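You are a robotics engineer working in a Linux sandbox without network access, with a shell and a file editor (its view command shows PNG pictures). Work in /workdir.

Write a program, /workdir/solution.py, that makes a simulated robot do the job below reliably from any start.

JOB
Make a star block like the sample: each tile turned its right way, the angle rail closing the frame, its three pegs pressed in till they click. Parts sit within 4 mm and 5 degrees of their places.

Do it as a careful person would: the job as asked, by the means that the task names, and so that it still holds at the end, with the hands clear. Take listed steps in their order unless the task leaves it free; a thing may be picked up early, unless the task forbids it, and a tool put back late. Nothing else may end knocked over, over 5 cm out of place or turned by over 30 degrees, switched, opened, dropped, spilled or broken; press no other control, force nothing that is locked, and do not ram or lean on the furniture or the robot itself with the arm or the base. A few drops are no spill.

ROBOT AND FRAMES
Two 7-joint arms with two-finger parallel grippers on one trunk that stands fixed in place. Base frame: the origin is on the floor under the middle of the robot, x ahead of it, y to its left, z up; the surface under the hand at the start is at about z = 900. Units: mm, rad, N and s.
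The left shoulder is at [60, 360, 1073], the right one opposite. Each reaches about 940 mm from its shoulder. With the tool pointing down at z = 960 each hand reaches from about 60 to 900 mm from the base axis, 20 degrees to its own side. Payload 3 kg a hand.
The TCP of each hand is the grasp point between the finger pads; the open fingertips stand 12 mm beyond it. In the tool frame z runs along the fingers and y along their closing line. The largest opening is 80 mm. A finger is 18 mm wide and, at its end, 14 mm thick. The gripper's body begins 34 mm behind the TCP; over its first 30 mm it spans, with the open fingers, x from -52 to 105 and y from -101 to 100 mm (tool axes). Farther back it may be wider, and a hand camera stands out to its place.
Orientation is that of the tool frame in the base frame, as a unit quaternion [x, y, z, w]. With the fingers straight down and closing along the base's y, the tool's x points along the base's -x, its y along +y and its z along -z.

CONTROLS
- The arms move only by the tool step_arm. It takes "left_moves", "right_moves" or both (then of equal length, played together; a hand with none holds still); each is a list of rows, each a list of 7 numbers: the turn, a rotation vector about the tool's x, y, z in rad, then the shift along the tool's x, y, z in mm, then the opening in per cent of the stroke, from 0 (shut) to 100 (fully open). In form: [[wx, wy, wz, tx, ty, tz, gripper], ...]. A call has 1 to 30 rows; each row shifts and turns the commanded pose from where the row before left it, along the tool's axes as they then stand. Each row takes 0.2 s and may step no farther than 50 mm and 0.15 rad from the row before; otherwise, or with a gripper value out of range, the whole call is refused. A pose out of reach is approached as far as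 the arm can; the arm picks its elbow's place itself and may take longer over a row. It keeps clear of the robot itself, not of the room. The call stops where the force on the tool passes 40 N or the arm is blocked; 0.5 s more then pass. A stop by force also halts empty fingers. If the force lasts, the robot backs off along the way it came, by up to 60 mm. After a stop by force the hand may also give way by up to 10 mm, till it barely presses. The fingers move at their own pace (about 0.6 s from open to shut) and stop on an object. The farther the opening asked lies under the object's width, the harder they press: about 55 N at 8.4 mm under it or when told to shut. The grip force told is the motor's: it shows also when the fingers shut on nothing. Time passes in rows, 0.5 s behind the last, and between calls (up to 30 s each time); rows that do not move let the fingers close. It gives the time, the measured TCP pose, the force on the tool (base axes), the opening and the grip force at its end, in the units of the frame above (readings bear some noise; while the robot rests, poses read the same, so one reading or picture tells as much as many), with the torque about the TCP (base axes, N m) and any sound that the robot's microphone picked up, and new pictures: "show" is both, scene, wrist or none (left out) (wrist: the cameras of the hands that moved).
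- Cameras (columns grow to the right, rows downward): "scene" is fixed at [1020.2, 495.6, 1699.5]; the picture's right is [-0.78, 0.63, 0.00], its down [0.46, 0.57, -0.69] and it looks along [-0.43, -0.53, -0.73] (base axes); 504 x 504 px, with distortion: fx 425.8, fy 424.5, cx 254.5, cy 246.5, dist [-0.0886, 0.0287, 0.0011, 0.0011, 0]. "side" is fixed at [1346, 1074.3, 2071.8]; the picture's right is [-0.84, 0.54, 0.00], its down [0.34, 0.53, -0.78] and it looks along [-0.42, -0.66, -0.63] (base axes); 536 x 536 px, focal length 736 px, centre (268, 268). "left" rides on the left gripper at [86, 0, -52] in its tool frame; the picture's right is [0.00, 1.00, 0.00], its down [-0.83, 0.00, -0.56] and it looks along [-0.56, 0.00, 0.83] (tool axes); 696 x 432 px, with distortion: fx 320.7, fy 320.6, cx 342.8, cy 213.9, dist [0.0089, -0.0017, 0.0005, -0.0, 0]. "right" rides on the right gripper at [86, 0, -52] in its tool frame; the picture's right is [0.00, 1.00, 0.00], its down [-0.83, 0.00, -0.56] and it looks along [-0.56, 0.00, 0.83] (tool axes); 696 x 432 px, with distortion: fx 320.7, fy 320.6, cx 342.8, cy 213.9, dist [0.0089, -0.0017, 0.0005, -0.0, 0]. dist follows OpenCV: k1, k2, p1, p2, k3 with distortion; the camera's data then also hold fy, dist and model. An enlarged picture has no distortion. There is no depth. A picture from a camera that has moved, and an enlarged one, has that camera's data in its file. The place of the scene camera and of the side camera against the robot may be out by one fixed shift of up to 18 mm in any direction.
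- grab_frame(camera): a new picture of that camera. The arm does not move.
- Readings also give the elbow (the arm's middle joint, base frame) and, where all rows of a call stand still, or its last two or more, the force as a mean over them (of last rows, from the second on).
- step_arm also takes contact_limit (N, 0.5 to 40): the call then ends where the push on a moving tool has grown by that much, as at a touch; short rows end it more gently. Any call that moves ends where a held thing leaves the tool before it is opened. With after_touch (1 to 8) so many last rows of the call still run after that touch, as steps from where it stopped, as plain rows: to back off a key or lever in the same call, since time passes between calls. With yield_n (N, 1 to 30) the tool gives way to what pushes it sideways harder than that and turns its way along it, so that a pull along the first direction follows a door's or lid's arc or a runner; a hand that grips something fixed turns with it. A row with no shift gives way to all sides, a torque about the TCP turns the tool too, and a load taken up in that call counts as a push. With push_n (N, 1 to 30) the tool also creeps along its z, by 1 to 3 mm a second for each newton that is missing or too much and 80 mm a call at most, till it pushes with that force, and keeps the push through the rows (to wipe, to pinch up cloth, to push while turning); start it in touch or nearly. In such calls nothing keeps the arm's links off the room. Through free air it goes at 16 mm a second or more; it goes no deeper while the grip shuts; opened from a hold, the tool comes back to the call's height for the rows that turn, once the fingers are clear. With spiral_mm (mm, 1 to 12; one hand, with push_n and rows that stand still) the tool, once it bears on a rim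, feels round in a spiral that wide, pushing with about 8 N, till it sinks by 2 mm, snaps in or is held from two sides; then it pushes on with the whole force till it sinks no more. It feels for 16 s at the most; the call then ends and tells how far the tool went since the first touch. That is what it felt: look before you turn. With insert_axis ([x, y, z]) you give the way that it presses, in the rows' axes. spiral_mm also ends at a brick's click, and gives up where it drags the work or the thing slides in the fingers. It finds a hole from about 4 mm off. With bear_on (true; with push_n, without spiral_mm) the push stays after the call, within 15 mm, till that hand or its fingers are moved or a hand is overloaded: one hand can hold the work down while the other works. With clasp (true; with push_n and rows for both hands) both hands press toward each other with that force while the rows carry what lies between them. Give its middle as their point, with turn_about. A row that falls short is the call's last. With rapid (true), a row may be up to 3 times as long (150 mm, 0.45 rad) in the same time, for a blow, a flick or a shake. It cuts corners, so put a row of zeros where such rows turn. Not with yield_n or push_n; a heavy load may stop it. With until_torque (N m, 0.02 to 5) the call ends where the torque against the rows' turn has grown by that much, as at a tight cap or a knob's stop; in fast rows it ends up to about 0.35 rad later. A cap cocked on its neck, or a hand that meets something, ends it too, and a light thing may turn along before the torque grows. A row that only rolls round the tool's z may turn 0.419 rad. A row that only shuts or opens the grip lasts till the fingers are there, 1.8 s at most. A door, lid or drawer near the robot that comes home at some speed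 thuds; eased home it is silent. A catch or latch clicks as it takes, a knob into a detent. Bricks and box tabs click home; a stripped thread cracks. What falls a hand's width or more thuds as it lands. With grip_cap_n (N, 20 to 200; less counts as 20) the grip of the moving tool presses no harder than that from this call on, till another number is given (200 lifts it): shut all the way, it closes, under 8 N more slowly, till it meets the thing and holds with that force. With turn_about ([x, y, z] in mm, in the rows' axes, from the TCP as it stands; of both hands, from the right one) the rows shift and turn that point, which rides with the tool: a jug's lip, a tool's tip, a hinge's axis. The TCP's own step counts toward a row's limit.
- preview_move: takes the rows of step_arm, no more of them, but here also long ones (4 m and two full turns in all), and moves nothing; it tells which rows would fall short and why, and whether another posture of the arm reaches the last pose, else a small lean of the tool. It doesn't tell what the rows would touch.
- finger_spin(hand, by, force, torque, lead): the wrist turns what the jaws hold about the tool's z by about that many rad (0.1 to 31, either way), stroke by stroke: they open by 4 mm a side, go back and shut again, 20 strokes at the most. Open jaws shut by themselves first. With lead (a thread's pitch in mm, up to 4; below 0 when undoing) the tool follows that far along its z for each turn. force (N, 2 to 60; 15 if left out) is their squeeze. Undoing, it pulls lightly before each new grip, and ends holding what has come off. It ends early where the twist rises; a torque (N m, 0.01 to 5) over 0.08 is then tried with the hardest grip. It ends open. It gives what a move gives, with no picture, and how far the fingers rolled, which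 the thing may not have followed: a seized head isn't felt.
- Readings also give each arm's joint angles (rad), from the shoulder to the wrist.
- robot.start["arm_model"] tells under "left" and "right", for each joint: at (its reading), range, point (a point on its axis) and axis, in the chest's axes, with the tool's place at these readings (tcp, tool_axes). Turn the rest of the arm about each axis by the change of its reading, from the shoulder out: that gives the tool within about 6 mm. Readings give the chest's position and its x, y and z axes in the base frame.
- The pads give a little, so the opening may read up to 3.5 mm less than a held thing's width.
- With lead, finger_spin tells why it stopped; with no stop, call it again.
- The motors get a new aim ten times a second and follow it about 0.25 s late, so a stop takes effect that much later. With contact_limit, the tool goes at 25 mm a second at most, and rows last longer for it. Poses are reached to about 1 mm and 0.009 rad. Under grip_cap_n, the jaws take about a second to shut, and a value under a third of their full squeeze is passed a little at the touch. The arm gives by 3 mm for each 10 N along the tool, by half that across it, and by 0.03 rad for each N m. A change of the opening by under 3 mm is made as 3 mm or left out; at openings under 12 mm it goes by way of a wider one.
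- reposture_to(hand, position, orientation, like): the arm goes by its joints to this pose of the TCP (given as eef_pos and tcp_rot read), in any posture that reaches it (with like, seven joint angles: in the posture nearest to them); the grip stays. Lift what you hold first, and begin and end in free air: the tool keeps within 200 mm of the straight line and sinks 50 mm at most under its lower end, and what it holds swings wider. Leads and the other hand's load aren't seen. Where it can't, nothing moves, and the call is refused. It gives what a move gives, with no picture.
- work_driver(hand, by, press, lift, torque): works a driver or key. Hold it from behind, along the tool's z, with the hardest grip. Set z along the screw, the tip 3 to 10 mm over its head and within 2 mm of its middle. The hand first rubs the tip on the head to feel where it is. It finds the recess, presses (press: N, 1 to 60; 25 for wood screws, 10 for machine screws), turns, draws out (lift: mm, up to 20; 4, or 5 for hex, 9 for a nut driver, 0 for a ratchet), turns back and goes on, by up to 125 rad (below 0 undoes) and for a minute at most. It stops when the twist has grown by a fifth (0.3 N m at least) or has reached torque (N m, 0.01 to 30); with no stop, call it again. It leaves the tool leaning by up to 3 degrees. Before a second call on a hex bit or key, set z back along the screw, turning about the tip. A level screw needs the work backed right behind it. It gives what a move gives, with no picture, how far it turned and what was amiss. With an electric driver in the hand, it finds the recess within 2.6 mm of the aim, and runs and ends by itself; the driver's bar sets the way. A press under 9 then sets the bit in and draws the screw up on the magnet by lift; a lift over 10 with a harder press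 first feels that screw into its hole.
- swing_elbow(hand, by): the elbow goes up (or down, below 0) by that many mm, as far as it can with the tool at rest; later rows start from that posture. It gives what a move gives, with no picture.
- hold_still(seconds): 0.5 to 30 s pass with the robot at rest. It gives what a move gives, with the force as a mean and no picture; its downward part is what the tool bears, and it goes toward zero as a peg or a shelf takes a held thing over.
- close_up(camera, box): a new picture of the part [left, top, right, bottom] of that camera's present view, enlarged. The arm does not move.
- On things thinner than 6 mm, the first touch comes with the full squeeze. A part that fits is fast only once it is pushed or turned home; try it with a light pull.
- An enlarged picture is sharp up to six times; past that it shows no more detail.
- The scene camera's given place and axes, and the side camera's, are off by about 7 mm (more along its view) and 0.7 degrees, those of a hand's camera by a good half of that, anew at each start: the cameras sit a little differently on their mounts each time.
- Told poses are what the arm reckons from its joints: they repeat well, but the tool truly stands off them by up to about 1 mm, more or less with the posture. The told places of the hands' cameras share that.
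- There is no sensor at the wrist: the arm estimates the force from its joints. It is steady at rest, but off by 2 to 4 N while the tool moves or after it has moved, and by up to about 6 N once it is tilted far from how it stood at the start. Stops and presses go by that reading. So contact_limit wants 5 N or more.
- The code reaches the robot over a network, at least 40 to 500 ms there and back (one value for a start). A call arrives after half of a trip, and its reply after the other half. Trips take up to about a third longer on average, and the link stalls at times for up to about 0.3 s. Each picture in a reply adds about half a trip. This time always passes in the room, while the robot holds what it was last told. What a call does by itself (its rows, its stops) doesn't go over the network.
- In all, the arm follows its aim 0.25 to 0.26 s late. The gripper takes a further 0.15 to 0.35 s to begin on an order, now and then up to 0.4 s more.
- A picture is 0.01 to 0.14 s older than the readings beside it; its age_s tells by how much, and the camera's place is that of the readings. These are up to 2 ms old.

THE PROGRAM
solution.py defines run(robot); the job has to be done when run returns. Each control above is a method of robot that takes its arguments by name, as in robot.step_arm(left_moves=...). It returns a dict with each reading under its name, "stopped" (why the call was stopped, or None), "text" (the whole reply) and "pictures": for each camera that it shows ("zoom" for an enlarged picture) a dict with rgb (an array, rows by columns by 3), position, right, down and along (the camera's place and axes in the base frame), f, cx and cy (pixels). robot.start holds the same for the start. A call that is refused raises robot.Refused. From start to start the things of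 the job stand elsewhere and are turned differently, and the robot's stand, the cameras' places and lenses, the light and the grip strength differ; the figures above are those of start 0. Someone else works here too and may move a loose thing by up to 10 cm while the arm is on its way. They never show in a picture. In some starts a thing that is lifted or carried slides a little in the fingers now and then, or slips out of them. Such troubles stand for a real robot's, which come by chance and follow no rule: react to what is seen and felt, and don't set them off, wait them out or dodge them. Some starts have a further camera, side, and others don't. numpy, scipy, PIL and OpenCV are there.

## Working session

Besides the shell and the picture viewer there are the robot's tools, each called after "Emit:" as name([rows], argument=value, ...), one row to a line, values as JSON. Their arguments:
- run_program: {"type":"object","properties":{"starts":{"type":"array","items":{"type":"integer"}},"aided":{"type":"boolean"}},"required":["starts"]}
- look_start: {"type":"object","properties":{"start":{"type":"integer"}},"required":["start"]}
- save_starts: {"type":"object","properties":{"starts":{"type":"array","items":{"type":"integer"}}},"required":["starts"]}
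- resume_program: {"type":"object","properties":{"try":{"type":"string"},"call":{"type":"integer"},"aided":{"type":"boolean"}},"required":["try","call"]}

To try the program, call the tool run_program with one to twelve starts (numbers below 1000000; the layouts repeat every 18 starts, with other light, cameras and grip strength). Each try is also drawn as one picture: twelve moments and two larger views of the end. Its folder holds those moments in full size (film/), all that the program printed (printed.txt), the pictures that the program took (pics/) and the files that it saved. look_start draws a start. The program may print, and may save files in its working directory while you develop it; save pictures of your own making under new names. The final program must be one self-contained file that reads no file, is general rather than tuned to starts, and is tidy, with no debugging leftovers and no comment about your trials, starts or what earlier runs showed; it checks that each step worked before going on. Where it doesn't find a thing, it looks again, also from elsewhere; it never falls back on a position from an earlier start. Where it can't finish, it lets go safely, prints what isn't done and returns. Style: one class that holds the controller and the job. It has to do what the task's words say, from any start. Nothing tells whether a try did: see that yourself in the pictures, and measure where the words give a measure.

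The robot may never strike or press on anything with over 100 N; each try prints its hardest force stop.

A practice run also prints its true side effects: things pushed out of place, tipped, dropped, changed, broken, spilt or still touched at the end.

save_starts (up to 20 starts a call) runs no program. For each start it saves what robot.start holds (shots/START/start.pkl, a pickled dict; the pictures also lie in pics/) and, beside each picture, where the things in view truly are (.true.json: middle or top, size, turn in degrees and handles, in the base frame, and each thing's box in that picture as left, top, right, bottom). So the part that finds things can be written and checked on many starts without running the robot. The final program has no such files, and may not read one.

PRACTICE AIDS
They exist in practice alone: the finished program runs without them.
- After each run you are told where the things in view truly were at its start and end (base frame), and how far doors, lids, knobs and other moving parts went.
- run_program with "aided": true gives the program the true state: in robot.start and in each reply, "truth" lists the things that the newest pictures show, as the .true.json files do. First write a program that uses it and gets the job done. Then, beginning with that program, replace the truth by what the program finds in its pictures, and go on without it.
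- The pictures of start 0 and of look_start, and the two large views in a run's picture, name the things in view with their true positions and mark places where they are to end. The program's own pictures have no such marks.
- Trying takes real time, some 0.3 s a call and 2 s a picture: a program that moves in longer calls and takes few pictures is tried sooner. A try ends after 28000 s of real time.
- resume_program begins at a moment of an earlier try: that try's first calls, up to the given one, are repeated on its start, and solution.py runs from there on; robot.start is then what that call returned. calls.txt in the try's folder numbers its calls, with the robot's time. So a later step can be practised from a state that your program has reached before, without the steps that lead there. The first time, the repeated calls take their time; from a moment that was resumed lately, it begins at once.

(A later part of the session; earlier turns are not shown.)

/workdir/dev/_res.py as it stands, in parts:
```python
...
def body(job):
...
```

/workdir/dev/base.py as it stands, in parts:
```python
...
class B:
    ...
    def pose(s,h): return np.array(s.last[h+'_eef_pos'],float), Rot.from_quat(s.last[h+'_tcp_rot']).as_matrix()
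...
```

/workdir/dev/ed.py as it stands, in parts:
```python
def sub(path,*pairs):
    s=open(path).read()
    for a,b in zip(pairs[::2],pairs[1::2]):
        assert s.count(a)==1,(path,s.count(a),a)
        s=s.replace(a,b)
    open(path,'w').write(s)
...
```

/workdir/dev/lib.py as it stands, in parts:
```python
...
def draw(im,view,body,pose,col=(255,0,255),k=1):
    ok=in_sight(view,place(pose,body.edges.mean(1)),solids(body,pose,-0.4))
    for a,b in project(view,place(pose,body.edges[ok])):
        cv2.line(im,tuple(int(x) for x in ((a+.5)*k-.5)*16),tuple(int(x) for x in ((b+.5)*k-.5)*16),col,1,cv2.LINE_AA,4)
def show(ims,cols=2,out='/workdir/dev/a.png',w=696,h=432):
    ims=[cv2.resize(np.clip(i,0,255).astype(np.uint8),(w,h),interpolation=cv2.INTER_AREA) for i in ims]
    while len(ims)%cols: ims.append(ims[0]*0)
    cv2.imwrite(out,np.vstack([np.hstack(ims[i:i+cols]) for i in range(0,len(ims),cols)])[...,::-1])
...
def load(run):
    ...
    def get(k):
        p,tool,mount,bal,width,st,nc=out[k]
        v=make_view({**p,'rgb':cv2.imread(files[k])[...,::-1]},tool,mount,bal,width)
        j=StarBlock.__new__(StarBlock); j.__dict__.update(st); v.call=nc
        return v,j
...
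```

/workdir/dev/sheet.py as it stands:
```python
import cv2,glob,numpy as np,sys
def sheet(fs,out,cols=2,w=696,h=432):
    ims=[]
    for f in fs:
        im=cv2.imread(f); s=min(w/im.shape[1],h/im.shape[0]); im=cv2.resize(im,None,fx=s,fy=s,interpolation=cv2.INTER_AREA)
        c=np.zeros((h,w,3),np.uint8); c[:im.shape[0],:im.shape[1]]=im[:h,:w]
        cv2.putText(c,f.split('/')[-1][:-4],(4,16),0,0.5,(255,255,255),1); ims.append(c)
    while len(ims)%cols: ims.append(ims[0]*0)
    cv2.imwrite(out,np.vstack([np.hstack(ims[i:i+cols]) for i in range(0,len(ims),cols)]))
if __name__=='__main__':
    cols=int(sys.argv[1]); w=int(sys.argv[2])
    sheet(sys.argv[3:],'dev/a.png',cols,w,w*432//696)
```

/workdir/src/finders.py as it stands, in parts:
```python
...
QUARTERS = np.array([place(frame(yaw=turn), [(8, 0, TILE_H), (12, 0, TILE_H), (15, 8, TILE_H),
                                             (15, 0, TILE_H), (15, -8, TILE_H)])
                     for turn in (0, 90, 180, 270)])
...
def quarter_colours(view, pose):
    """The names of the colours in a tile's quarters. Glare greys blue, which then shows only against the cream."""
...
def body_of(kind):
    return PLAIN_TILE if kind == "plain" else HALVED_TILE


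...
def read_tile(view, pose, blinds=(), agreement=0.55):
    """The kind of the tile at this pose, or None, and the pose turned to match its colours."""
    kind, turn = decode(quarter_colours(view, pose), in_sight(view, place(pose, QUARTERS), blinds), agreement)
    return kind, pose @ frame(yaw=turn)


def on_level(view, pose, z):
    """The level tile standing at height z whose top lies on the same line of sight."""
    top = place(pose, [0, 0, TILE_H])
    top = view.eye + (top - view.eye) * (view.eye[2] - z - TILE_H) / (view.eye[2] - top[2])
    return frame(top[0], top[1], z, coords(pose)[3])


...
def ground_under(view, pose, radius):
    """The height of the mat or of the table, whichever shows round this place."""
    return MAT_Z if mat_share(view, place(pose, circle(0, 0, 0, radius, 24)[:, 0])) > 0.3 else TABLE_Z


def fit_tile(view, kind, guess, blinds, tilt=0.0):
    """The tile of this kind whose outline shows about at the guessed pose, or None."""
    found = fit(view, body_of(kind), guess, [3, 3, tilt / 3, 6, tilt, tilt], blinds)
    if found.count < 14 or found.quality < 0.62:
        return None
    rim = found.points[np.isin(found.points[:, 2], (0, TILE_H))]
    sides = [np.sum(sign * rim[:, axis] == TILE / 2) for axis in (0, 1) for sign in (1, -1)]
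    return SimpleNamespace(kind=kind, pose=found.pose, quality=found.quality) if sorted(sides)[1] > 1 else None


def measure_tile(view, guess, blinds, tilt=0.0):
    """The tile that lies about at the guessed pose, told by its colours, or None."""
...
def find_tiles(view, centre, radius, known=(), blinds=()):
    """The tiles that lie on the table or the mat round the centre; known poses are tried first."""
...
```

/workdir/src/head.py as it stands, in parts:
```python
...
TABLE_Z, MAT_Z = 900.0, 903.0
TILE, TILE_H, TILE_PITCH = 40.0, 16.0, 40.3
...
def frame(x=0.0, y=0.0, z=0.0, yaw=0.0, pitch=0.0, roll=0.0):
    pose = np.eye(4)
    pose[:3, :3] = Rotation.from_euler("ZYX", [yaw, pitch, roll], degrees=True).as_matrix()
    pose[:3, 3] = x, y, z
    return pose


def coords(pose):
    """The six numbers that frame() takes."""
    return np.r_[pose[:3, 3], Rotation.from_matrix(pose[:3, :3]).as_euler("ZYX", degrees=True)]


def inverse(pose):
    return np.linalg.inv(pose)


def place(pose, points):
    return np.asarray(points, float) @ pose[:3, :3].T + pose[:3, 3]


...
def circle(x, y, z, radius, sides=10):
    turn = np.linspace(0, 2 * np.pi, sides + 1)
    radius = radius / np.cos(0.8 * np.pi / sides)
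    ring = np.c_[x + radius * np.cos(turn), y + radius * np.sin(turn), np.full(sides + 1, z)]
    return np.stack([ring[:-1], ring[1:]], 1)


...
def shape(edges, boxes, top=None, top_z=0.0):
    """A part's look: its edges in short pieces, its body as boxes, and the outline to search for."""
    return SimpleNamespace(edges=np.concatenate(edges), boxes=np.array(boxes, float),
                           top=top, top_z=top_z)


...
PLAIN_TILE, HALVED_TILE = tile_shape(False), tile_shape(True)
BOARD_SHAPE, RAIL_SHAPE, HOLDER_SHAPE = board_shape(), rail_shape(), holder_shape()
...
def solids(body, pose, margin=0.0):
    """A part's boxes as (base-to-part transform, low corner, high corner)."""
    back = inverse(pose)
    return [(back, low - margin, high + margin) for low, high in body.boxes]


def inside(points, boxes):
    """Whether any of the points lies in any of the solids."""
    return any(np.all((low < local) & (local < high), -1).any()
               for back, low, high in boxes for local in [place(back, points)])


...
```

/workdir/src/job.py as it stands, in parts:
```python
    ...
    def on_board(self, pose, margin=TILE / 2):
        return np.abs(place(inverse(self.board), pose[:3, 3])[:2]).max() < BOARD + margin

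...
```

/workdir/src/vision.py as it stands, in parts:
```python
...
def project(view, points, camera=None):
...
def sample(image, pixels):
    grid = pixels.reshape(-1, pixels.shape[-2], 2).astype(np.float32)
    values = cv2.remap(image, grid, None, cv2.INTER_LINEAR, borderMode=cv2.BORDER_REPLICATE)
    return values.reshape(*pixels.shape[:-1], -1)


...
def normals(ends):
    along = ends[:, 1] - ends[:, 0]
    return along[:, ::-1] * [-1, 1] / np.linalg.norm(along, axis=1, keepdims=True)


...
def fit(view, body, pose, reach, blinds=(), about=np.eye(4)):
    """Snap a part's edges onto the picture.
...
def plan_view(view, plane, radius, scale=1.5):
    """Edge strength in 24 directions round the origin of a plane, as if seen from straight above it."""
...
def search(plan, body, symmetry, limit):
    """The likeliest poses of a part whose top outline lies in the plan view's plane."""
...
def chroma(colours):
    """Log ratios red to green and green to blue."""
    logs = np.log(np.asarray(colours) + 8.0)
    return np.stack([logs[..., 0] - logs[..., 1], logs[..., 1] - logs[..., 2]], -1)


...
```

```bash
cd /workdir && cat src/vision.py; cat dev/lib.py; cat dev/lg.sh; cat dev/debug.py; cat dev/drops.py
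```

```text
# ---------------------------------------------------------------- vision

def make_view(picture, tool, mount, balance, width):
    """A hand camera's picture, corrected for its colour cast and its mount's error (tool frame)."""
    told = np.eye(4)
    told[:3] = np.c_[picture["right"], picture["down"], picture["along"], picture["position"]]
    camera = tool @ mount @ inverse(tool) @ told
    return SimpleNamespace(
        image=(picture["rgb"] * balance).astype(np.float32), tool=tool, told=told, camera=camera,
        eye=camera[:3, 3], focal=np.array([picture["f"], picture.get("fy", picture["f"])]),
        centre=np.array([picture["cx"], picture["cy"]]), dist=picture.get("dist", np.zeros(5)),
        fingers=solids(finger_boxes(width), tool, 1.5))


def camera_pose(view, mount):
    """Where the view's camera would be with this error of its mount."""
    return view.tool @ mount @ inverse(view.tool) @ view.told


def project(view, points, camera=None):
    local = place(inverse(view.camera if camera is None else camera), points)
    x, y = np.moveaxis(local[..., :2] / np.maximum(local[..., 2:], 1.0), -1, 0)
    k1, k2, p1, p2 = view.dist[:4]
    r2 = np.minimum(x * x + y * y, 3.0)
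    radial = 1 + k1 * r2 + k2 * r2 * r2
    bent = np.stack([x * radial + 2 * p1 * x * y + p2 * (r2 + 2 * x * x),
                     y * radial + 2 * p2 * x * y + p1 * (r2 + 2 * y * y)], -1)
    return bent * view.focal + view.centre


def sample(image, pixels):
    grid = pixels.reshape(-1, pixels.shape[-2], 2).astype(np.float32)
    values = cv2.remap(image, grid, None, cv2.INTER_LINEAR, borderMode=cv2.BORDER_REPLICATE)
    return values.reshape(*pixels.shape[:-1], -1)


def in_frame(view, points, border=3):
    pixels = project(view, points)
    return np.all((pixels > border) & (pixels < np.array(view.image.shape[1::-1]) - 1 - border), -1)


def in_sight(view, points, blinds=(), border=3):
    """Which points lie in the picture with no finger or other solid before them."""
    seen = in_frame(view, points, border)
    for back, low, high in [*view.fingers, *blinds]:
        start, end = place(back, view.eye), place(back, points)
        step = np.where(np.abs(end - start) < 1e-6, 1e-6, end - start)
        near, far = (low - start) / step, (high - start) / step
        enter, leave = np.minimum(near, far).max(-1), np.maximum(near, far).min(-1)
        seen &= ~((enter < leave) & (enter < 1) & (leave > 0))
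    return seen


def contrast(change):
    """The size of a relative change of colour; hue counts more than shade, which shadows alter."""
    shade = change.mean(-1, keepdims=True)
    return np.sqrt(shade[..., 0] ** 2 + 2.5 * ((change - shade) ** 2).sum(-1))


def normals(ends):
    along = ends[:, 1] - ends[:, 0]
    return along[:, ::-1] * [-1, 1] / np.linalg.norm(along, axis=1, keepdims=True)


def edge_profiles(view, ends, span):
    """For each projected piece of edge, the edge strength at offsets up to span pixels across it."""
    along, normal = ends[:, 1] - ends[:, 0], normals(ends)
    count = int(2 * (span + 6))
    offsets = np.arange(-count, count + 1) / 2
    spots = ends[:, None, 0] + np.linspace(0.1, 0.9, 7)[:, None] * along[:, None]
    colours = sample(view.image, spots[:, :, None] + offsets[:, None] * normal[:, None, None])
    light = ((colours + 15) ** 1.8).mean(1)     # a lens blurs light, not pixel values
    slope = gaussian_filter1d(light, 1.8, axis=1, order=1)
    strength = contrast(1.33 * slope / maximum_filter1d(light, 15, axis=1))
    return offsets[10:-10], strength[:, 10:-10]


def sensitivity(view, pose, points, normal):
    """Pixels that the points move along their normals for each of the six coordinates."""
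    base = project(view, place(pose, points))
    moved = [project(view, place(pose @ frame(*step), points)) for step in 0.05 * np.eye(6)]
    return np.stack([((each - base) * normal).sum(1) / 0.05 for each in moved], 1)


def fit(view, body, pose, reach, blinds=(), about=np.eye(4)):
    """Snap a part's edges onto the picture.

    reach gives how far each coordinate may be off, in the part's frame or in the frame "about" on it.
    The result holds the pose, the share of visible edges that were found there, and those edge points.
    """
    reach = np.array(reach, float)
    free = np.flatnonzero(reach)
    result = SimpleNamespace(pose=pose, quality=0.0, count=0)
    drift = np.zeros(len(free))
    for scale, window in ((1.0, None), (0.3, None), (0, 2.5), (0, 1.5), (0, 1.5)):
        ends = project(view, place(pose, body.edges))
        middles = body.edges.mean(1)
        usable = in_sight(view, place(pose, middles), [*blinds, *solids(body, pose, -0.4)], 6)
        usable &= np.linalg.norm(ends[:, 1] - ends[:, 0], axis=1) > 1.5
        if usable.sum() < 8:
            return result
        ends, middles = ends[usable], middles[usable]
        normal = normals(ends)
        gain = sensitivity(view, pose @ about, place(inverse(about), middles), normal)[:, free]
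        if window is None:
            step = best_shift(view, ends, gain, scale * reach[free])
        else:
            offsets, strength = edge_profiles(view, ends, window)
            offset, weight = nearest_edges(offsets, strength)
            step = np.zeros(len(free))
            stiffness = 0.5 / reach[free] ** 2
            for _ in range(4):
                trust = weight / (1 + ((offset - gain @ step) / 0.6) ** 2)
                step = np.linalg.solve(gain.T @ (trust[:, None] * gain) + np.diag(stiffness),
                                       gain.T @ (trust * offset) - stiffness * drift)
        drift += step
        pose = pose @ about @ frame(*np.bincount(free, step, 6)) @ inverse(about)
    found = (weight > 0.3) & (np.abs(offset - gain @ step) < 1.1)
    return SimpleNamespace(pose=pose, quality=found.mean(), count=int(found.sum()),
                           points=middles[found], normal=normal[found],
                           pixels=(ends.mean(1) + offset[:, None] * normal)[found])


def best_fit(view, body, guesses, reach, blinds=(), about=np.eye(4), bias=0.0):
    """The best of the fits from several guesses; the first one wins unless it is worse by the bias."""
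    fits = [fit(view, body, guess, reach, blinds, about) for guess in guesses]
    best = max(fits, key=lambda found: found.quality)
    return best if best.quality > fits[0].quality + bias else fits[0]


def best_shift(view, ends, gain, reach):
    """Search a grid of pose changes for the one that puts the most pieces on edges."""
    spans = np.percentile(np.abs(gain), 85, axis=0) * reach
    cell = 1.0
    while np.prod(2 * np.round(spans / cell) + 1) > 9000:
        cell *= 1.15
    axes = [np.linspace(-r, r, 2 * n + 1) if n else [0.0]
            for r, n in zip(reach, np.round(spans / cell).astype(int))]
    steps = np.stack(np.meshgrid(*axes, indexing="ij"), -1).reshape(-1, len(reach))
    moves = steps @ gain.T
    offsets, strength = edge_profiles(view, ends, min(np.abs(moves).max() + 1, 120))
    merit = gaussian_filter1d(strength / (strength + 0.05), 0.9 * cell, axis=1)
    index = np.clip(np.round(2 * (moves - offsets[0])).astype(int), 0, len(offsets) - 1)
    score = merit[np.arange(len(ends)), index].mean(1)
    return steps[np.argmax(score - 0.01 * ((steps / reach) ** 2).sum(1))]


def nearest_edges(offsets, strength):
    """Each profile's best peak, with a weight that is zero where it has none."""
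    inner = strength[:, 1:-1]
    peaks = np.where((inner >= strength[:, :-2]) & (inner > strength[:, 2:]), inner, 0)
    best = np.argmax(np.sqrt(peaks) / (1 + (offsets[1:-1] / 2.5) ** 2), 1)
    rows = np.arange(len(best))
    before, at, after = (strength[rows, best + k] for k in range(3))
    shift = np.clip(0.25 * (before - after) / np.minimum(before - 2 * at + after, -1e-9), -0.3, 0.3)
    height = peaks[rows, best]
    return offsets[best + 1] + shift, height ** 2 / (height ** 2 + 0.025 ** 2)


def plan_view(view, plane, radius, scale=1.5):
    """Edge strength in 24 directions round the origin of a plane, as if seen from straight above it."""
    xs, ys = (np.arange(-half, half, scale) for half in np.broadcast_to(radius, 2))
    grid = place(plane, np.stack(np.meshgrid(xs, ys, [0.0], indexing="ij"), -1)[:, :, 0])
    coarse = in_sight(view, grid[::3, ::3])
    seen = np.kron(coarse, np.ones((3, 3), bool))[:len(xs), :len(ys)]
    rows, columns = np.flatnonzero(seen.any(1)), np.flatnonzero(seen.any(0))
    if len(rows) < 30 or len(columns) < 30:
        return None
    window = np.s_[rows[0]:rows[-1] + 1, columns[0]:columns[-1] + 1]
    grid, seen = grid[window], seen[window]
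    zoom = view.focal[0] * scale / np.linalg.norm(view.eye - grid[seen].mean(0))
    image = cv2.GaussianBlur(view.image, (0, 0), max(0.4 * zoom, 0.3))
    logs = cv2.GaussianBlur(np.log(sample(image, project(view, grid)) + 15), (0, 0), 0.8)
    shade = logs.mean(-1, keepdims=True)
    logs = shade / np.sqrt(3) + (logs - shade) * np.sqrt(2.5)
    dx, dy = np.gradient(logs.astype(np.float32), axis=(0, 1))
    maps = []
    for angle in np.radians(np.arange(24) * 7.5):
        cos, sin = np.float32(np.cos(angle)), np.float32(np.sin(angle))
        u, v = np.mgrid[-4:5, -4:5]
        line = np.exp(-((u * cos + v * sin) / 3.5) ** 2 - ((v * cos - u * sin) / 0.7) ** 2)
        across, along = (np.linalg.norm(cv2.filter2D(part, -1, (line / line.sum()).astype(np.float32)),
                                        axis=-1) for part in (dy * cos - dx * sin, dx * cos + dy * sin))
        clean = np.maximum(across - along, 0)
        maps.append(np.where(seen, np.log(0.12 + clean / (clean + 0.06)), np.log(0.3)).astype(np.float32))
    return SimpleNamespace(maps=maps, origin=plane @ frame(xs[rows[0]], ys[columns[0]]), scale=scale)


def search(plan, body, symmetry, limit):
    """The likeliest poses of a part whose top outline lies in the plan view's plane."""
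    if plan is None:
        return []
    size = np.abs(np.array(body.top) - np.mean(body.top, 0)).max()
    pieces = outline(body.top, 0, max(9, size / 4))[..., :2]
    middles, runs = pieces.mean(1), pieces[:, 1] - pieces[:, 0]
    hub = middles.mean(0)
    angles = np.degrees(np.arctan2(runs[:, 1], runs[:, 0]))
    pad = int(np.linalg.norm(middles - hub, axis=1).max() / plan.scale) + 2
    slack = np.ones((3, 3) if size > 30 else (1, 1), np.uint8)
    maps = [np.pad(cv2.dilate(m, slack), pad, constant_values=np.log(0.25)) for m in plan.maps]
    rows, columns = plan.maps[0].shape
    best, best_yaw = np.full((rows, columns), -np.inf, np.float32), np.zeros((rows, columns))
    for yaw in np.arange(0, symmetry, 7.5 if size < 30 else 2.5):
        shifts = np.round((middles - hub) @ frame(yaw=yaw)[:2, :2].T / plan.scale).astype(int) + pad
        score = np.zeros((rows, columns), np.float32)
        for (i, j), angle in zip(shifts, angles):
            score += maps[round((angle + yaw) / 7.5) % 24][i:i + rows, j:j + columns]
        best_yaw[score > best] = yaw
        best = np.maximum(best, score)
    best = np.exp(best / len(middles))
    peaks = np.argwhere((best >= cv2.dilate(best, np.ones((9, 9), np.uint8))) & (best > 0.33))
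    peaks = sorted(peaks, key=lambda p: -best[tuple(p)])[:limit]
    return [plan.origin @ frame(i * plan.scale, j * plan.scale, -body.top_z, best_yaw[i, j]) @ frame(*-hub)
            for i, j in peaks]


def colours_at(view, points):
    return sample(view.image, project(view, np.atleast_2d(points))[None])[0]


def chroma(colours):
    """Log ratios red to green and green to blue."""
    logs = np.log(np.asarray(colours) + 8.0)
    return np.stack([logs[..., 0] - logs[..., 1], logs[..., 1] - logs[..., 2]], -1)


def calibrate(views, fits, board, trust):
    """The camera's error on its mount and the board's pose that best explain fits from several sides.

    trust is how far the given pose of the board may be off.
    """
    def misses(x):
        mount, pose = CAMERA @ frame(*x[:6]) @ inverse(CAMERA), board @ frame(*x[6:])
        out = [x[:6] / [5, 5, 5, 0.4, 0.4, 0.4], x[6:] / [trust, trust, 0.5, trust / 3]]
        for view, found in zip(views, fits):
            pixels = project(view, place(pose, found.points), camera_pose(view, mount))
            out.append(((pixels - found.pixels) * found.normal).sum(1) / 3)
        return np.concatenate(out)

    x = least_squares(misses, np.zeros(10)).x
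    spread = 3 * np.median(np.abs(misses(x)))
    return CAMERA @ frame(*x[:6]) @ inverse(CAMERA), board @ frame(*x[6:]), spread

import sys, json, glob, pickle, time, os
import numpy as np, cv2
np.set_printoptions(precision=2,suppress=True,linewidth=160)
exec(open('/workdir/src/head.py').read()+open('/workdir/src/vision.py').read()+open('/workdir/src/finders.py').read())
def start_view(s,hand='right'):
    d=pickle.load(open(f'/workdir/shots/{s}/start.pkl','rb'))
    T=np.eye(4); T[:3,:3]=Rotation.from_quat(d[hand+'_tcp_rot']).as_matrix(); T[:3,3]=d[hand+'_eef_pos']
    th={}
    for f in glob.glob(f'/workdir/shots/{s}/pics/*.true.json'):
        for t in json.load(open(f))['things']: th[tuple(t['centre'])]=t
    return make_view(d['pictures'][hand],T,np.eye(4),np.ones(3),80),list(th.values())
def draw(im,view,body,pose,col=(255,0,255),k=1):
    ok=in_sight(view,place(pose,body.edges.mean(1)),solids(body,pose,-0.4))
    for a,b in project(view,place(pose,body.edges[ok])):
        cv2.line(im,tuple(int(x) for x in ((a+.5)*k-.5)*16),tuple(int(x) for x in ((b+.5)*k-.5)*16),col,1,cv2.LINE_AA,4)
def show(ims,cols=2,out='/workdir/dev/a.png',w=696,h=432):
    ims=[cv2.resize(np.clip(i,0,255).astype(np.uint8),(w,h),interpolation=cv2.INTER_AREA) for i in ims]
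    while len(ims)%cols: ims.append(ims[0]*0)
    cv2.imwrite(out,np.vstack([np.hstack(ims[i:i+cols]) for i in range(0,len(ims),cols)])[...,::-1])
exec(open('/workdir/src/motion.py').read()+open('/workdir/src/job.py').read())
StarBlock.note=lambda self,*a: print(*a)
def load(run):
    d=glob.glob(f'/workdir/runs/{run}')[0]; out=[]
    files=[f for f in sorted(glob.glob(d+'/pics/*.png')) if not os.path.basename(f).startswith('000')]
    with open(d+'/views.pk','rb') as f:
        while True:
            try: out.append(pickle.load(f))
            except EOFError: break
    files=files[-len(out):]
    def get(k):
        p,tool,mount,bal,width,st,nc=out[k]
        v=make_view({**p,'rgb':cv2.imread(files[k])[...,::-1]},tool,mount,bal,width)
        j=StarBlock.__new__(StarBlock); j.__dict__.update(st); v.call=nc
        return v,j
    get.n=len(out)
    return get
#!/bin/bash
# dev/lg.sh RUN [n] : the unusual lines of a log
grep -v "^ *[0-9]* p1[1-6] .* survey\|unwind\|hold \(0.9\|1.0\)\|  down\|grasp .* False\|board 0.9\|board 1.0\|push \[\|seat (.*) \[\|take .*\] [01]\.[0-9]*$\|cal \|mount\|sample\|SOUND\|STOP .* force on the tool ch\|it sank and bears again, or is held fro \[" /workdir/runs/$1/log.txt | head -${2:-60} | cut -c1-${3:-170}


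def _fmt(x):
    if isinstance(x, (float, np.floating)): return "%.2f" % x
    if isinstance(x, (np.ndarray, list)):
        try: return "[" + " ".join("%.1f" % v for v in np.ravel(x)) + "]"
        except Exception: pass
    return str(x)
def _note(self, *a):
    with open("log.txt", "a") as f:
        f.write("%5.0f p%d c%d " % (self.reading["time_s"], getattr(self, "npic", 0) - 1, getattr(self.robot, "ncall", 0)) + " ".join(_fmt(x) for x in a) + "\n")
def _keep(self, picture, tool, arm, width):
    import pickle
    self.npic = getattr(self, "npic", 0) + 1
    p = {k: v for k, v in picture.items() if k != "rgb"}
    st = {k: getattr(self, k) for k in vars(self) if k not in ("robot", "reading")}
    with open("views.pk", "ab") as f: pickle.dump((p, tool, arm.mount, arm.balance, width, st, getattr(self.robot, "ncall", 0)), f)
StarBlock.note, StarBlock.keep = _note, _keep
class _Count:
    def __init__(self, robot):
        self.r, self.ncall, self.start, self.Refused = robot, 0, robot.start, robot.Refused
        self.last, self.shut = robot.start, {}
        self.rng = np.random.default_rng(int(abs(sum(self.start["left_eef_pos"]) * 1000)) + DROP.get("seed", 0))
    def __getattr__(self, name):
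        f = getattr(self.r, name)
        def call(**k):
            self.ncall += 1
            out = _drop(self, f, k) if name == "step_arm" else f(**k)
            self.last = out if "left_width" in out or "right_width" in out else self.last
            snd = [l for l in out.get("text", "").split("\n") if "sound" in l.lower() or "heard" in l.lower()]
            if snd:
                with open("log.txt", "a") as g: g.write("      c%d SOUND %s\n" % (self.ncall, snd))
            return out
        return call
DROP = {}
def _drop(self, f, k):
    key = "right_moves" if "right_moves" in k else "left_moves"
    hand, rows = key[:-6], k[key]
    last = getattr(self, "last", self.start)
    width = last.get(hand + "_width", 0)
    what = "tile" if width > 30 else "rail" if width > 15.5 else "peg"
    held = getattr(self, "shut", {}).get(hand) and width > 4 and all(r[6] == 0 for r in rows)
    self.shut = {**getattr(self, "shut", {}), hand: rows[-1][6] == 0}
    if held and what in DROP and DROP[what][1] > 0 and "push_n" not in k and len(rows) > 1:
        hits = np.flatnonzero(self.rng.random(len(rows)) < DROP[what][0])
        if len(hits):
            DROP[what][1] -= 1
            n = hits[0]
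            rows = [list(r) for r in rows[:n + 3]]
            for r in rows[n:]: r[6] = min(100, (width + 9) / 0.8)
            self.ncall += 1
            f(**{**k, key: rows})
            out = dict(f(**{key: [[0, 0, 0, 0, 0, 0, 0]]}))
            out["stopped"] = "TEST DROP"
            with open("log.txt", "a") as g: g.write("      c%d TEST DROP %s row %d\n" % (self.ncall, what, n))
            return out
    return f(**k)
_run = run
def run(robot):
    import traceback, time
    t = time.process_time()
    try: _run(_Count(robot))
    except Exception: print(traceback.format_exc()[-600:])
    print("cpu %.0f" % (time.process_time() - t))
DROP.update(tile=[0.004,2], rail=[0.03,1], peg=[0.05,3], seed=2)
```

```bash
cd /workdir && head -40 runs/023_start6/log.txt | cut -c1-220; python3 dev/sheet.py 2 696 $(ls runs/023_start6/pics/*.png | grep -v 000_ | sed -n 13,18p)
```

```text
   20 p4 c11 cal right [99.3 86.8 98.7 99.3]
   20 p4 c11 cal right [99.3 86.8 98.7 99.3]
   20 p4 c11 mount right [0.1 0.3 -3.1 -0.0 0.0 0.0] [714.8 -225.6 903.2 0.0 0.0 0.0] 0.24
   31 p6 c15 sample p0b1b2p0b3r3r2b0b2r0r1b1p0b0b3p0
   54 p10 c24 cal left [100.0 86.8 90.1 100.0]
   54 p10 c24 cal left [100.0 86.8 89.5 100.0]
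   54 p10 c24 mount left [-1.8 2.8 4.0 0.0 0.0 0.2] [715.0 -225.4 903.1 0.1 0.0 0.0] 0.26
   67 p11 c28 survey 0 13 ['plain', 'blue', 'red'] True False
   72 p12 c30 survey 0 16 ['plain', 'blue', 'red'] True True
   77 p13 c32 survey 0 16 ['plain', 'blue', 'red'] True True
   81 p14 c34 survey 0 16 ['plain', 'blue', 'red'] True True
   85 p15 c36 survey 0 19 ['plain', 'blue', 'red'] True True
   89 p16 c38 survey 0 21 ['plain'] True True
   94 p17 c40 survey 0 21 ['plain'] True True
   98 p18 c42 strays ['plain'] [622.6 -90.3 934.4 0.2 0.6 15.4 87.2] [622.1 -73.9 897.8 179.5 0.8 23.4 71.2] [767.5 -507.1 922.9 -48.7 32.2 20.2 56.2]
   98 p18 c42 survey 50 22 [] True True
  116 p19 c44 take right plain [622.7 -94.6 950.2 90.1 -15.4 -0.6] None None
```

View /workdir/dev/a.png

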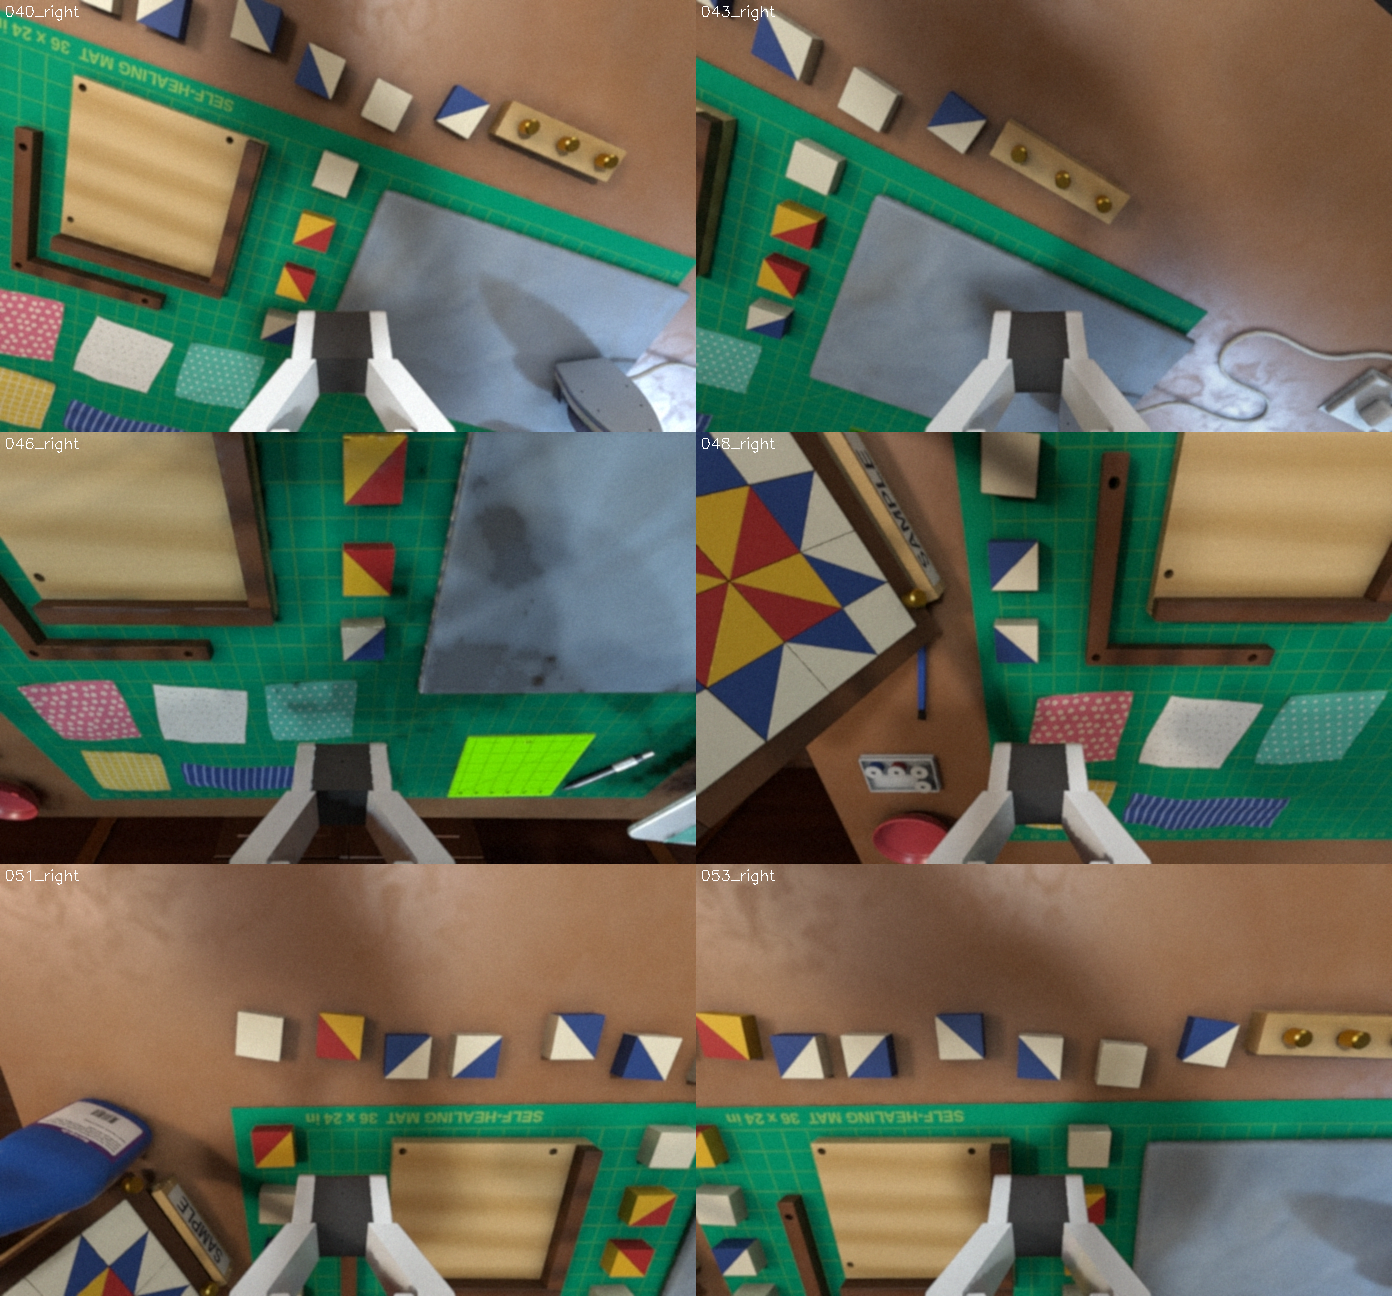

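```bash
cd /workdir && cat > dev/t60.py <<'E'
exec(open('/workdir/dev/lib.py').read())
g=load('023_start6')
for k in (12,13,16,18):
    v,j=g(k)
    print(k)
    for t in sorted(j.tiles,key=lambda t:t.pose[1,3]): print('  ',t.kind,coords(inverse(j.board)@t.pose)[:4].round(),round(t.quality,2))
ims=[]
for k in (11,18):
    v,j=g(k); im=v.image.copy()
    for t in g(k+1)[1].tiles: draw(im,v,body_of(t.kind),t.pose)
    ims.append(im)
show(ims)
E
python3 dev/t60.py
```

```text
12
   plain [ 121. -324.   -3.   46.] 0.63
   blue [ 191. -307.   -3.  -98.] 0.63
   blue [ 129. -222.    0.  -91.] 1.0
   blue [  55. -222.    0.  179.] 0.82
   plain [ -19. -222.    0.   84.] 0.86
   red [ -93. -221.    0. -178.] 0.88
   blue [-188.  -92.   -3.  180.] 0.93
   blue [-188.  -29.   -3.   -1.] 0.89
   blue [-206.   58.   -3.   91.] 0.8
   blue [-187.  129.   -3.  -94.] 0.91
   plain [-93. 179.   0.  -1.] 1.0
   red [ 55. 179.   0.  91.] 0.93
   blue [129. 179.   0.   4.] 0.93
13
   plain [ 121. -324.   -3.   46.] 0.63
   blue [ 191. -307.   -3.  -98.] 0.63
   blue [ 129. -222.    0.  -91.] 1.0
   blue [  55. -222.    0.  179.] 0.82
   plain [ -19. -222.    0.   84.] 0.86
   red [ -93. -221.    0. -178.] 0.88
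   blue [-188.  -92.   -3.  180.] 0.93
   blue [-188.  -29.   -3.   -1.] 0.89
   blue [-206.   58.   -3.   91.] 0.8
   blue [-187.  130.   -3.  -94.] 1.03
   blue [130. 179.   0.   4.] 0.99
   plain [-93. 180.   0.  -1.] 1.03
   red [-19. 180.   0.   2.] 1.0
   red [ 55. 180.   0.  91.] 1.03
   plain [-180.  206.   -3.   85.] 1.0
   blue [-201.  283.   -3.  172.] 0.95
16
   plain [ 325. -385.   -3.   -5.] 0.72
   plain [ 367. -366.   -3.   82.] 0.66
   plain [ 326. -346.   -3.    1.] 0.67
   plain [ 121. -324.   -3.   46.] 0.63
   blue [ 191. -307.   -3.  -98.] 0.63
   plain [ -19. -222.    0.   84.] 0.86
   red [ -93. -221.    0. -178.] 0.88
   blue [ 129. -221.    0.  -90.] 1.03
   blue [  55. -221.    0.  180.] 0.92
   blue [-188.  -92.   -3.  180.] 0.93
   blue [-188.  -29.   -3.   -1.] 0.89
   blue [-206.   58.   -3.   91.] 0.8
   blue [-187.  130.   -3.  -94.] 1.06
   red [-18. 180.   0.   2.] 1.03
   plain [-92. 180.   0.  -1.] 1.06
   blue [129. 180.   0.   4.] 1.05
   red [ 55. 180.   0.  91.] 1.09
   plain [-179.  206.   -3.   84.] 1.03
   blue [-201.  283.   -3.  172.] 0.98
18
   plain [ 325. -385.   -3.   -5.] 0.72
   plain [ 367. -366.   -3.   82.] 0.66
   plain [ 326. -346.   -3.    1.] 0.67
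   plain [ 121. -324.   -3.   46.] 0.63
   blue [ 191. -307.   -3.  -98.] 0.63
   plain [  17. -299.   -3.   29.] 0.73
   blue [ 129. -221.    0.  -90.] 1.03
   plain [ -19. -221.    0.   85.] 1.0
   red [ -93. -221.    0. -179.] 1.01
   blue [  55. -221.    0.  180.] 0.92
   red [-207. -154.   -3.  -95.] 0.91
   blue [-188.  -92.   -3.  180.] 0.99
   blue [-188.  -29.   -3.   -1.] 0.98
   blue [-207.   58.   -3.   91.] 0.95
   blue [-187.  130.   -3.  -94.] 1.12
   red [-19. 179.   0.   2.] 1.06
   red [ 55. 180.   0.  91.] 1.12
   plain [-93. 180.   0.   0.] 1.09
   blue [129. 180.   0.   4.] 1.05
   plain [-180.  206.   -3.   85.] 1.06
   blue [-201.  284.   -3.  172.] 1.03
```

View /workdir/dev/a.png

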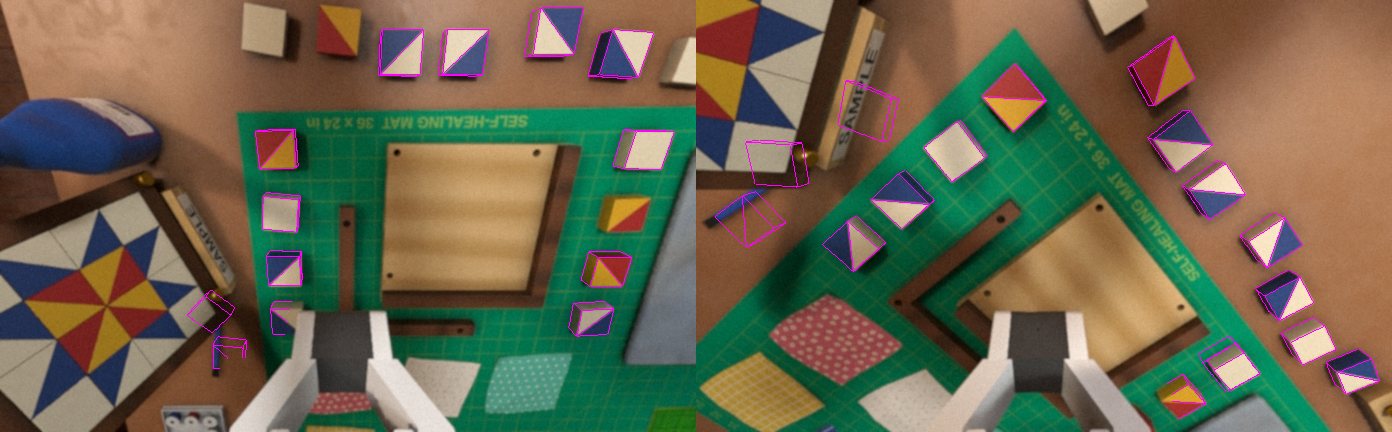

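```bash
cd /workdir && cat > dev/t60.py <<'E'
exec(open('/workdir/dev/lib.py').read())
g=load('023_start6')
ims=[]
for k,c in ((11,(-60,-150)),(16,(-200,-150))):
    v,j=g(k); im=v.image.copy()
    centre=place(j.board,[*c,0])
    plan=plan_view(v,frame(*centre[:2],(TABLE_Z+MAT_Z)/2+TILE_H),340)
    gs=search(plan,PLAIN_TILE,90,400)
    for i,q in enumerate(gs):
        c=coords(inverse(j.board)@q)
        if np.hypot(c[0]+207,c[1]+232)<25:
            kind=read_tile(v,q)[0]
            q2=on_level(v,q,ground_under(v,q,34))
            f=fit(v,PLAIN_TILE,q2,[3,3,0,6,0,0])
            t=measure_tile(v,q2,[])
            print(k,i,c[:4].round(),kind,f.quality,f.count,t and t.quality, np.unique(quarter_colours(v,f.pose),return_counts=True))
            print(chroma(sample(v.image,project(v,place(f.pose,QUARTERS)))).mean((0,1)))
            draw(im,v,PLAIN_TILE,f.pose)
    ims.append(im)
show(ims)
E
python3 dev/t60.py
```

```text
11 19 [-207. -226.   -2.   82.] plain 0.65625 21 None (array(['cream'], dtype='<U6'), array([20]))
[0.15 0.22]
11 140 [-202. -209.   -2.   75.] plain 0.5151515151515151 17 None (array(['brown', 'cream', 'wood'], dtype='<U6'), array([ 6, 13,  1]))
[0.25 0.27]
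16 1 [-207. -226.   -2.   82.] plain 0.6111111111111112 22 None (array(['cream'], dtype='<U6'), array([20]))
[0.1  0.17]
16 108 [-206. -211.   -2.   82.] plain 0.5 18 None (array(['brown', 'cream'], dtype='<U6'), array([ 7, 13]))
[0.17 0.19]
```

```bash
cd /workdir && cat > dev/t61.py <<'E'
exec(open('/workdir/dev/lib.py').read())
g=load('023_start6')
ims=[]
for k in (11,16):
    v,j=g(k)
    q=j.board@frame(-207,-226,-3,82)
    for z in (-3,):
      f=fit(v,PLAIN_TILE,q,[3,3,0,6,0,0])
      print(f.quality,f.count,coords(inverse(j.board)@f.pose))
      K=10
      im=cv2.resize(v.image,None,fx=K,fy=K,interpolation=cv2.INTER_CUBIC)
      c=project(v,place(q,[0,0,8]))*K
      x0,y0=int(max(c[0]-400,0)),int(max(c[1]-400,0))
      ims.append(im[y0:y0+800,x0:x0+800].copy())
      draw(im,v,PLAIN_TILE,f.pose,k=K)
      for p in f.pixels: cv2.circle(im,tuple(int(x) for x in (p+.5)*K),6,(0,255,0),-1)
      ims.append(im[y0:y0+800,x0:x0+800])
show(ims,4,w=350,h=350)
E
python3 dev/t61.py
```

```text
0.625 20 [-207.63 -226.24   -3.     80.43    0.      0.  ]
0.6111111111111112 22 [-207.36 -226.08   -3.     80.38    0.      0.  ]
```

View /workdir/dev/a.png

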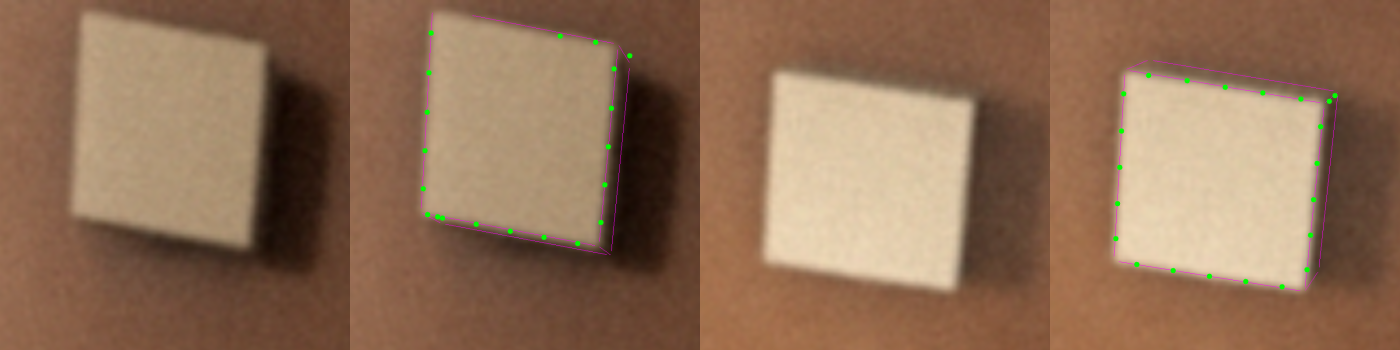

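```bash
cd /workdir && ls runs/023_start6 | head -20; ls runs | tr '\n' ' '; ls shots | tr '\n' ' '; cat dev/ed.py; head -c 600 runs/023_start6/printed.txt
```

```text
calls.txt
film
film.png
log.txt
pics
printed.txt
solution.py
views.pk
002_start1 003_start2 004_start2 005_start2 006_start0 006_start3 006_start5 007_start1 007_start12 007_start13 007_start14 007_start17 007_start26 007_start29 007_start43 008_start0 008_start1 009_start0 009_start1 009_start5 010_start1 011_start0 011_start1 011_start12 011_start5 012_start1 013_start1 014_start1 015_start0 015_start12 015_start16 015_start3 015_start5 015_start9 016_start3 017_start3 018_start3 019_start0 019_start1 019_start16 019_start4 019_start5 019_start6 020_start0 020_start1 020_start10 020_start16 020_start5 020_start7 021_start0 021_start15 021_start2 021_start9 022_start0 022_start12 022_start2 022_start3 022_start5 022_start9 023_start1 023_start13 023_start15 023_start16 023_start4 023_start6 0 1 10 11 12 13 14 15 16 17 2 3 4 5 6 7 8 9 def sub(path,*pairs):
    s=open(path).read()
    for a,b in zip(pairs[::2],pairs[1::2]):
        assert s.count(a)==1,(path,s.count(a),a)
        s=s.replace(a,b)
    open(path,'w').write(s)
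def between(path,a,b,new):
    s=open(path).read(); i=s.index(a); j=s.index(b,i+1) if b else len(s)
    open(path,'w').write(s[:i]+new+s[j:])
tarBlock(robot).finish()
    ~~~~~~~~~~~~~~~~~~~~~~~^^
  File "solution.py", line 1992, in finish
    self.work()
    ~~~~~~~~~^^
  File "solution.py", line 1984, in work
    self.lay(cell)
    ~~~~~~~~^^^^^^
  File "solution.py", line 1587, in lay
    self.recover_tile()
    ~~~~~~~~~~~~~~~~~^^
  File "solution.py", line 1391, in recover_tile
    for view, point in self.retrace():
                       ~~~~~~~~~~~~^^
  File "solution.py", line 1208, in retrace
    back = self.origin.stance[:2] - missed
           ^^^^^^^^^^^^^^^^^^
AttributeError: 'NoneType' object has no attribute 'stance'
```

```bash
cd /workdir && cp -r src src_023 && cat > dev/t62.py <<'E'
# survey dataset: true / false tile qualities
import sys
exec(open('/workdir/dev/lib.py').read())
def truth(s):
    th={}
    for f in glob.glob(f'/workdir/shots/{s%18}/pics/*.true.json'):
        for t in json.load(open(f))['things']:
            if 'tile' in t['name']: th[tuple(t.get('centre',t.get('middle')))]=t
    return np.array(list(th))
SW=((-60,-150),(-90,190),(-190,380),(100,160),(100,-200),(-200,-150),(-200,130))
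T,F=[],[];nv=0
for run in sys.argv[1:]:
    g=load(run); s=int(run.split('start')[1]); tr=truth(s)
    ks=[int(l.split()[1][1:]) for l in open(f'/workdir/runs/{run}/log.txt') if ' survey 0' in l]
    ks=[k for i,k in enumerate(ks) if k==ks[0]+i]
    for i,k in enumerate(ks):
        v,j=g(k); c=place(j.board,[*SW[i],0]); nv+=1
        for t in find_tiles(v,c,340,[],solids(BOARD_SHAPE,j.board)):
            if j.on_board(t.pose,15) or inside(t.pose[:3,3],j.fixtures): continue
            d=np.linalg.norm(tr[:,:2]-t.pose[:2,3],axis=1).min()
            (T if d<6 else F).append(t.quality)
            if d>=6 and t.quality>.76: print(run,k,t.kind,coords(inverse(j.board)@t.pose)[:4].round(),round(t.quality,2),round(d))
b=[.6,.7,.75,.8,.85,.9,.95,1.01]
print(nv,'views; true',np.histogram(T,b)[0],'false',np.histogram(F,b)[0])
E
R="020_start0 020_start1 020_start10 020_start16 020_start5 020_start7 021_start15 021_start2 021_start9 022_start12 022_start3 023_start13 023_start4 023_start6"
time python3 dev/t62.py $R
cat > /tmp/e.py <<'E'
exec(open('/workdir/dev/ed.py').read())
sub('/workdir/src/finders.py','''    found = fit(view, body_of(kind), guess, [3, 3, tilt / 3, 6, tilt, tilt], blinds)
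''','''    body = body_of(kind)
    ends, tops = (project(view, place(guess, edges)) for edges in (body.edges, body.edges + [0, 0, TILE_H]))
    blurred = (body.edges[:, :, 2].max(1) == 0) & (np.abs(((ends - tops).mean(1) * normals(ends)).sum(1)) < 4)
    found = fit(view, shape([body.edges[~blurred]], body.boxes), guess, [3, 3, tilt / 3, 6, tilt, tilt], blinds)
''')
E
python3 /tmp/e.py; python3 dev/t62.py $R
```

```text
023_start13 11 plain [-93. 180.   0.  -1.] 1.0 75
023_start13 12 plain [-92. 180.   0.   0.] 1.0 74
023_start13 13 plain [-91. 180.   0.  -1.] 0.94 73
023_start4 11 plain [-93. 180.   0.  -1.] 1.0 74
023_start4 12 plain [-94. 180.   0.  -1.] 1.0 75
023_start4 13 plain [-94. 180.   0.  -1.] 0.97 75
023_start6 11 plain [-93. 179.   0.  -1.] 1.0 74
023_start6 12 plain [-93. 180.   0.  -1.] 0.84 74
023_start6 13 plain [-92. 180.   0.  -1.] 0.94 73
023_start6 17 plain [-93. 180.   0.   0.] 0.94 74
19 views; true [ 1  0  4  6 16 21 63] false [19  3  0  1  0  3  6]
023_start13 11 plain [-93. 180.   0.  -1.] 1.0 75
023_start13 12 plain [-92. 180.   0.  -0.] 1.0 74
023_start13 13 plain [-91. 180.   0.  -1.] 0.94 73
023_start4 11 plain [-93. 180.   0.  -1.] 1.0 74
023_start4 12 plain [-94. 180.   0.  -1.] 1.0 75
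023_start4 13 plain [-94. 180.   0.  -1.] 0.97 75
023_start6 11 plain [-93. 179.   0.  -1.] 1.0 74
023_start6 12 plain [-93. 180.   0.  -1.] 1.0 74
023_start6 13 plain [-92. 180.   0.  -1.] 0.94 73
023_start6 17 plain [-93. 180.   0.   0.] 1.0 74
19 views; true [ 0  1  1  4  9 24 73] false [19  4  0  0  0  2  8]
real	0m19.537s
user	0m19.537s
sys	0m0.172s
```

```bash
cd /workdir && sed -i "s/if ' survey 0' in l/if ' survey ' in l/; s/ks=\[k for i,k in enumerate(ks) if k==ks\[0\]+i\]/ks=[k for i,k in enumerate(ks) if k==ks[0]+i][:7]/; s/d=np.linalg.norm(tr\[:,:2\]-t.pose\[:2,3\],axis=1).min()/d=np.linalg.norm(np.r_[tr[:,:2],[place(j.board,[-93,180,0])[:2]]]-t.pose[:2,3],axis=1).min()/" dev/t62.py
R="019_start0 019_start1 019_start16 019_start4 019_start5 019_start6 020_start0 020_start1 020_start10 020_start16 020_start5 020_start7 021_start15 021_start2 021_start9 022_start12 022_start3 023_start13 023_start4 023_start6"
python3 dev/t62.py $R; cp src/finders.py /tmp/f_new.py; cp src_023/finders.py src/finders.py; python3 dev/t62.py $R; cp /tmp/f_new.py src/finders.py
```

```text
020_start16 15 plain [ 323. -346.   -3.   -0.] 0.83 231
117 views; true [  0   1   1  17  47 133 557] false [57  9  6  1  0  0  0]
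019_start6 12 red [ 45. 179.   0.  92.] 0.82 10
020_start16 15 plain [ 323. -346.   -3.   -0.] 0.83 231
117 views; true [  1   3  15  42 104 128 461] false [55  7  4  2  0  0  0]
```

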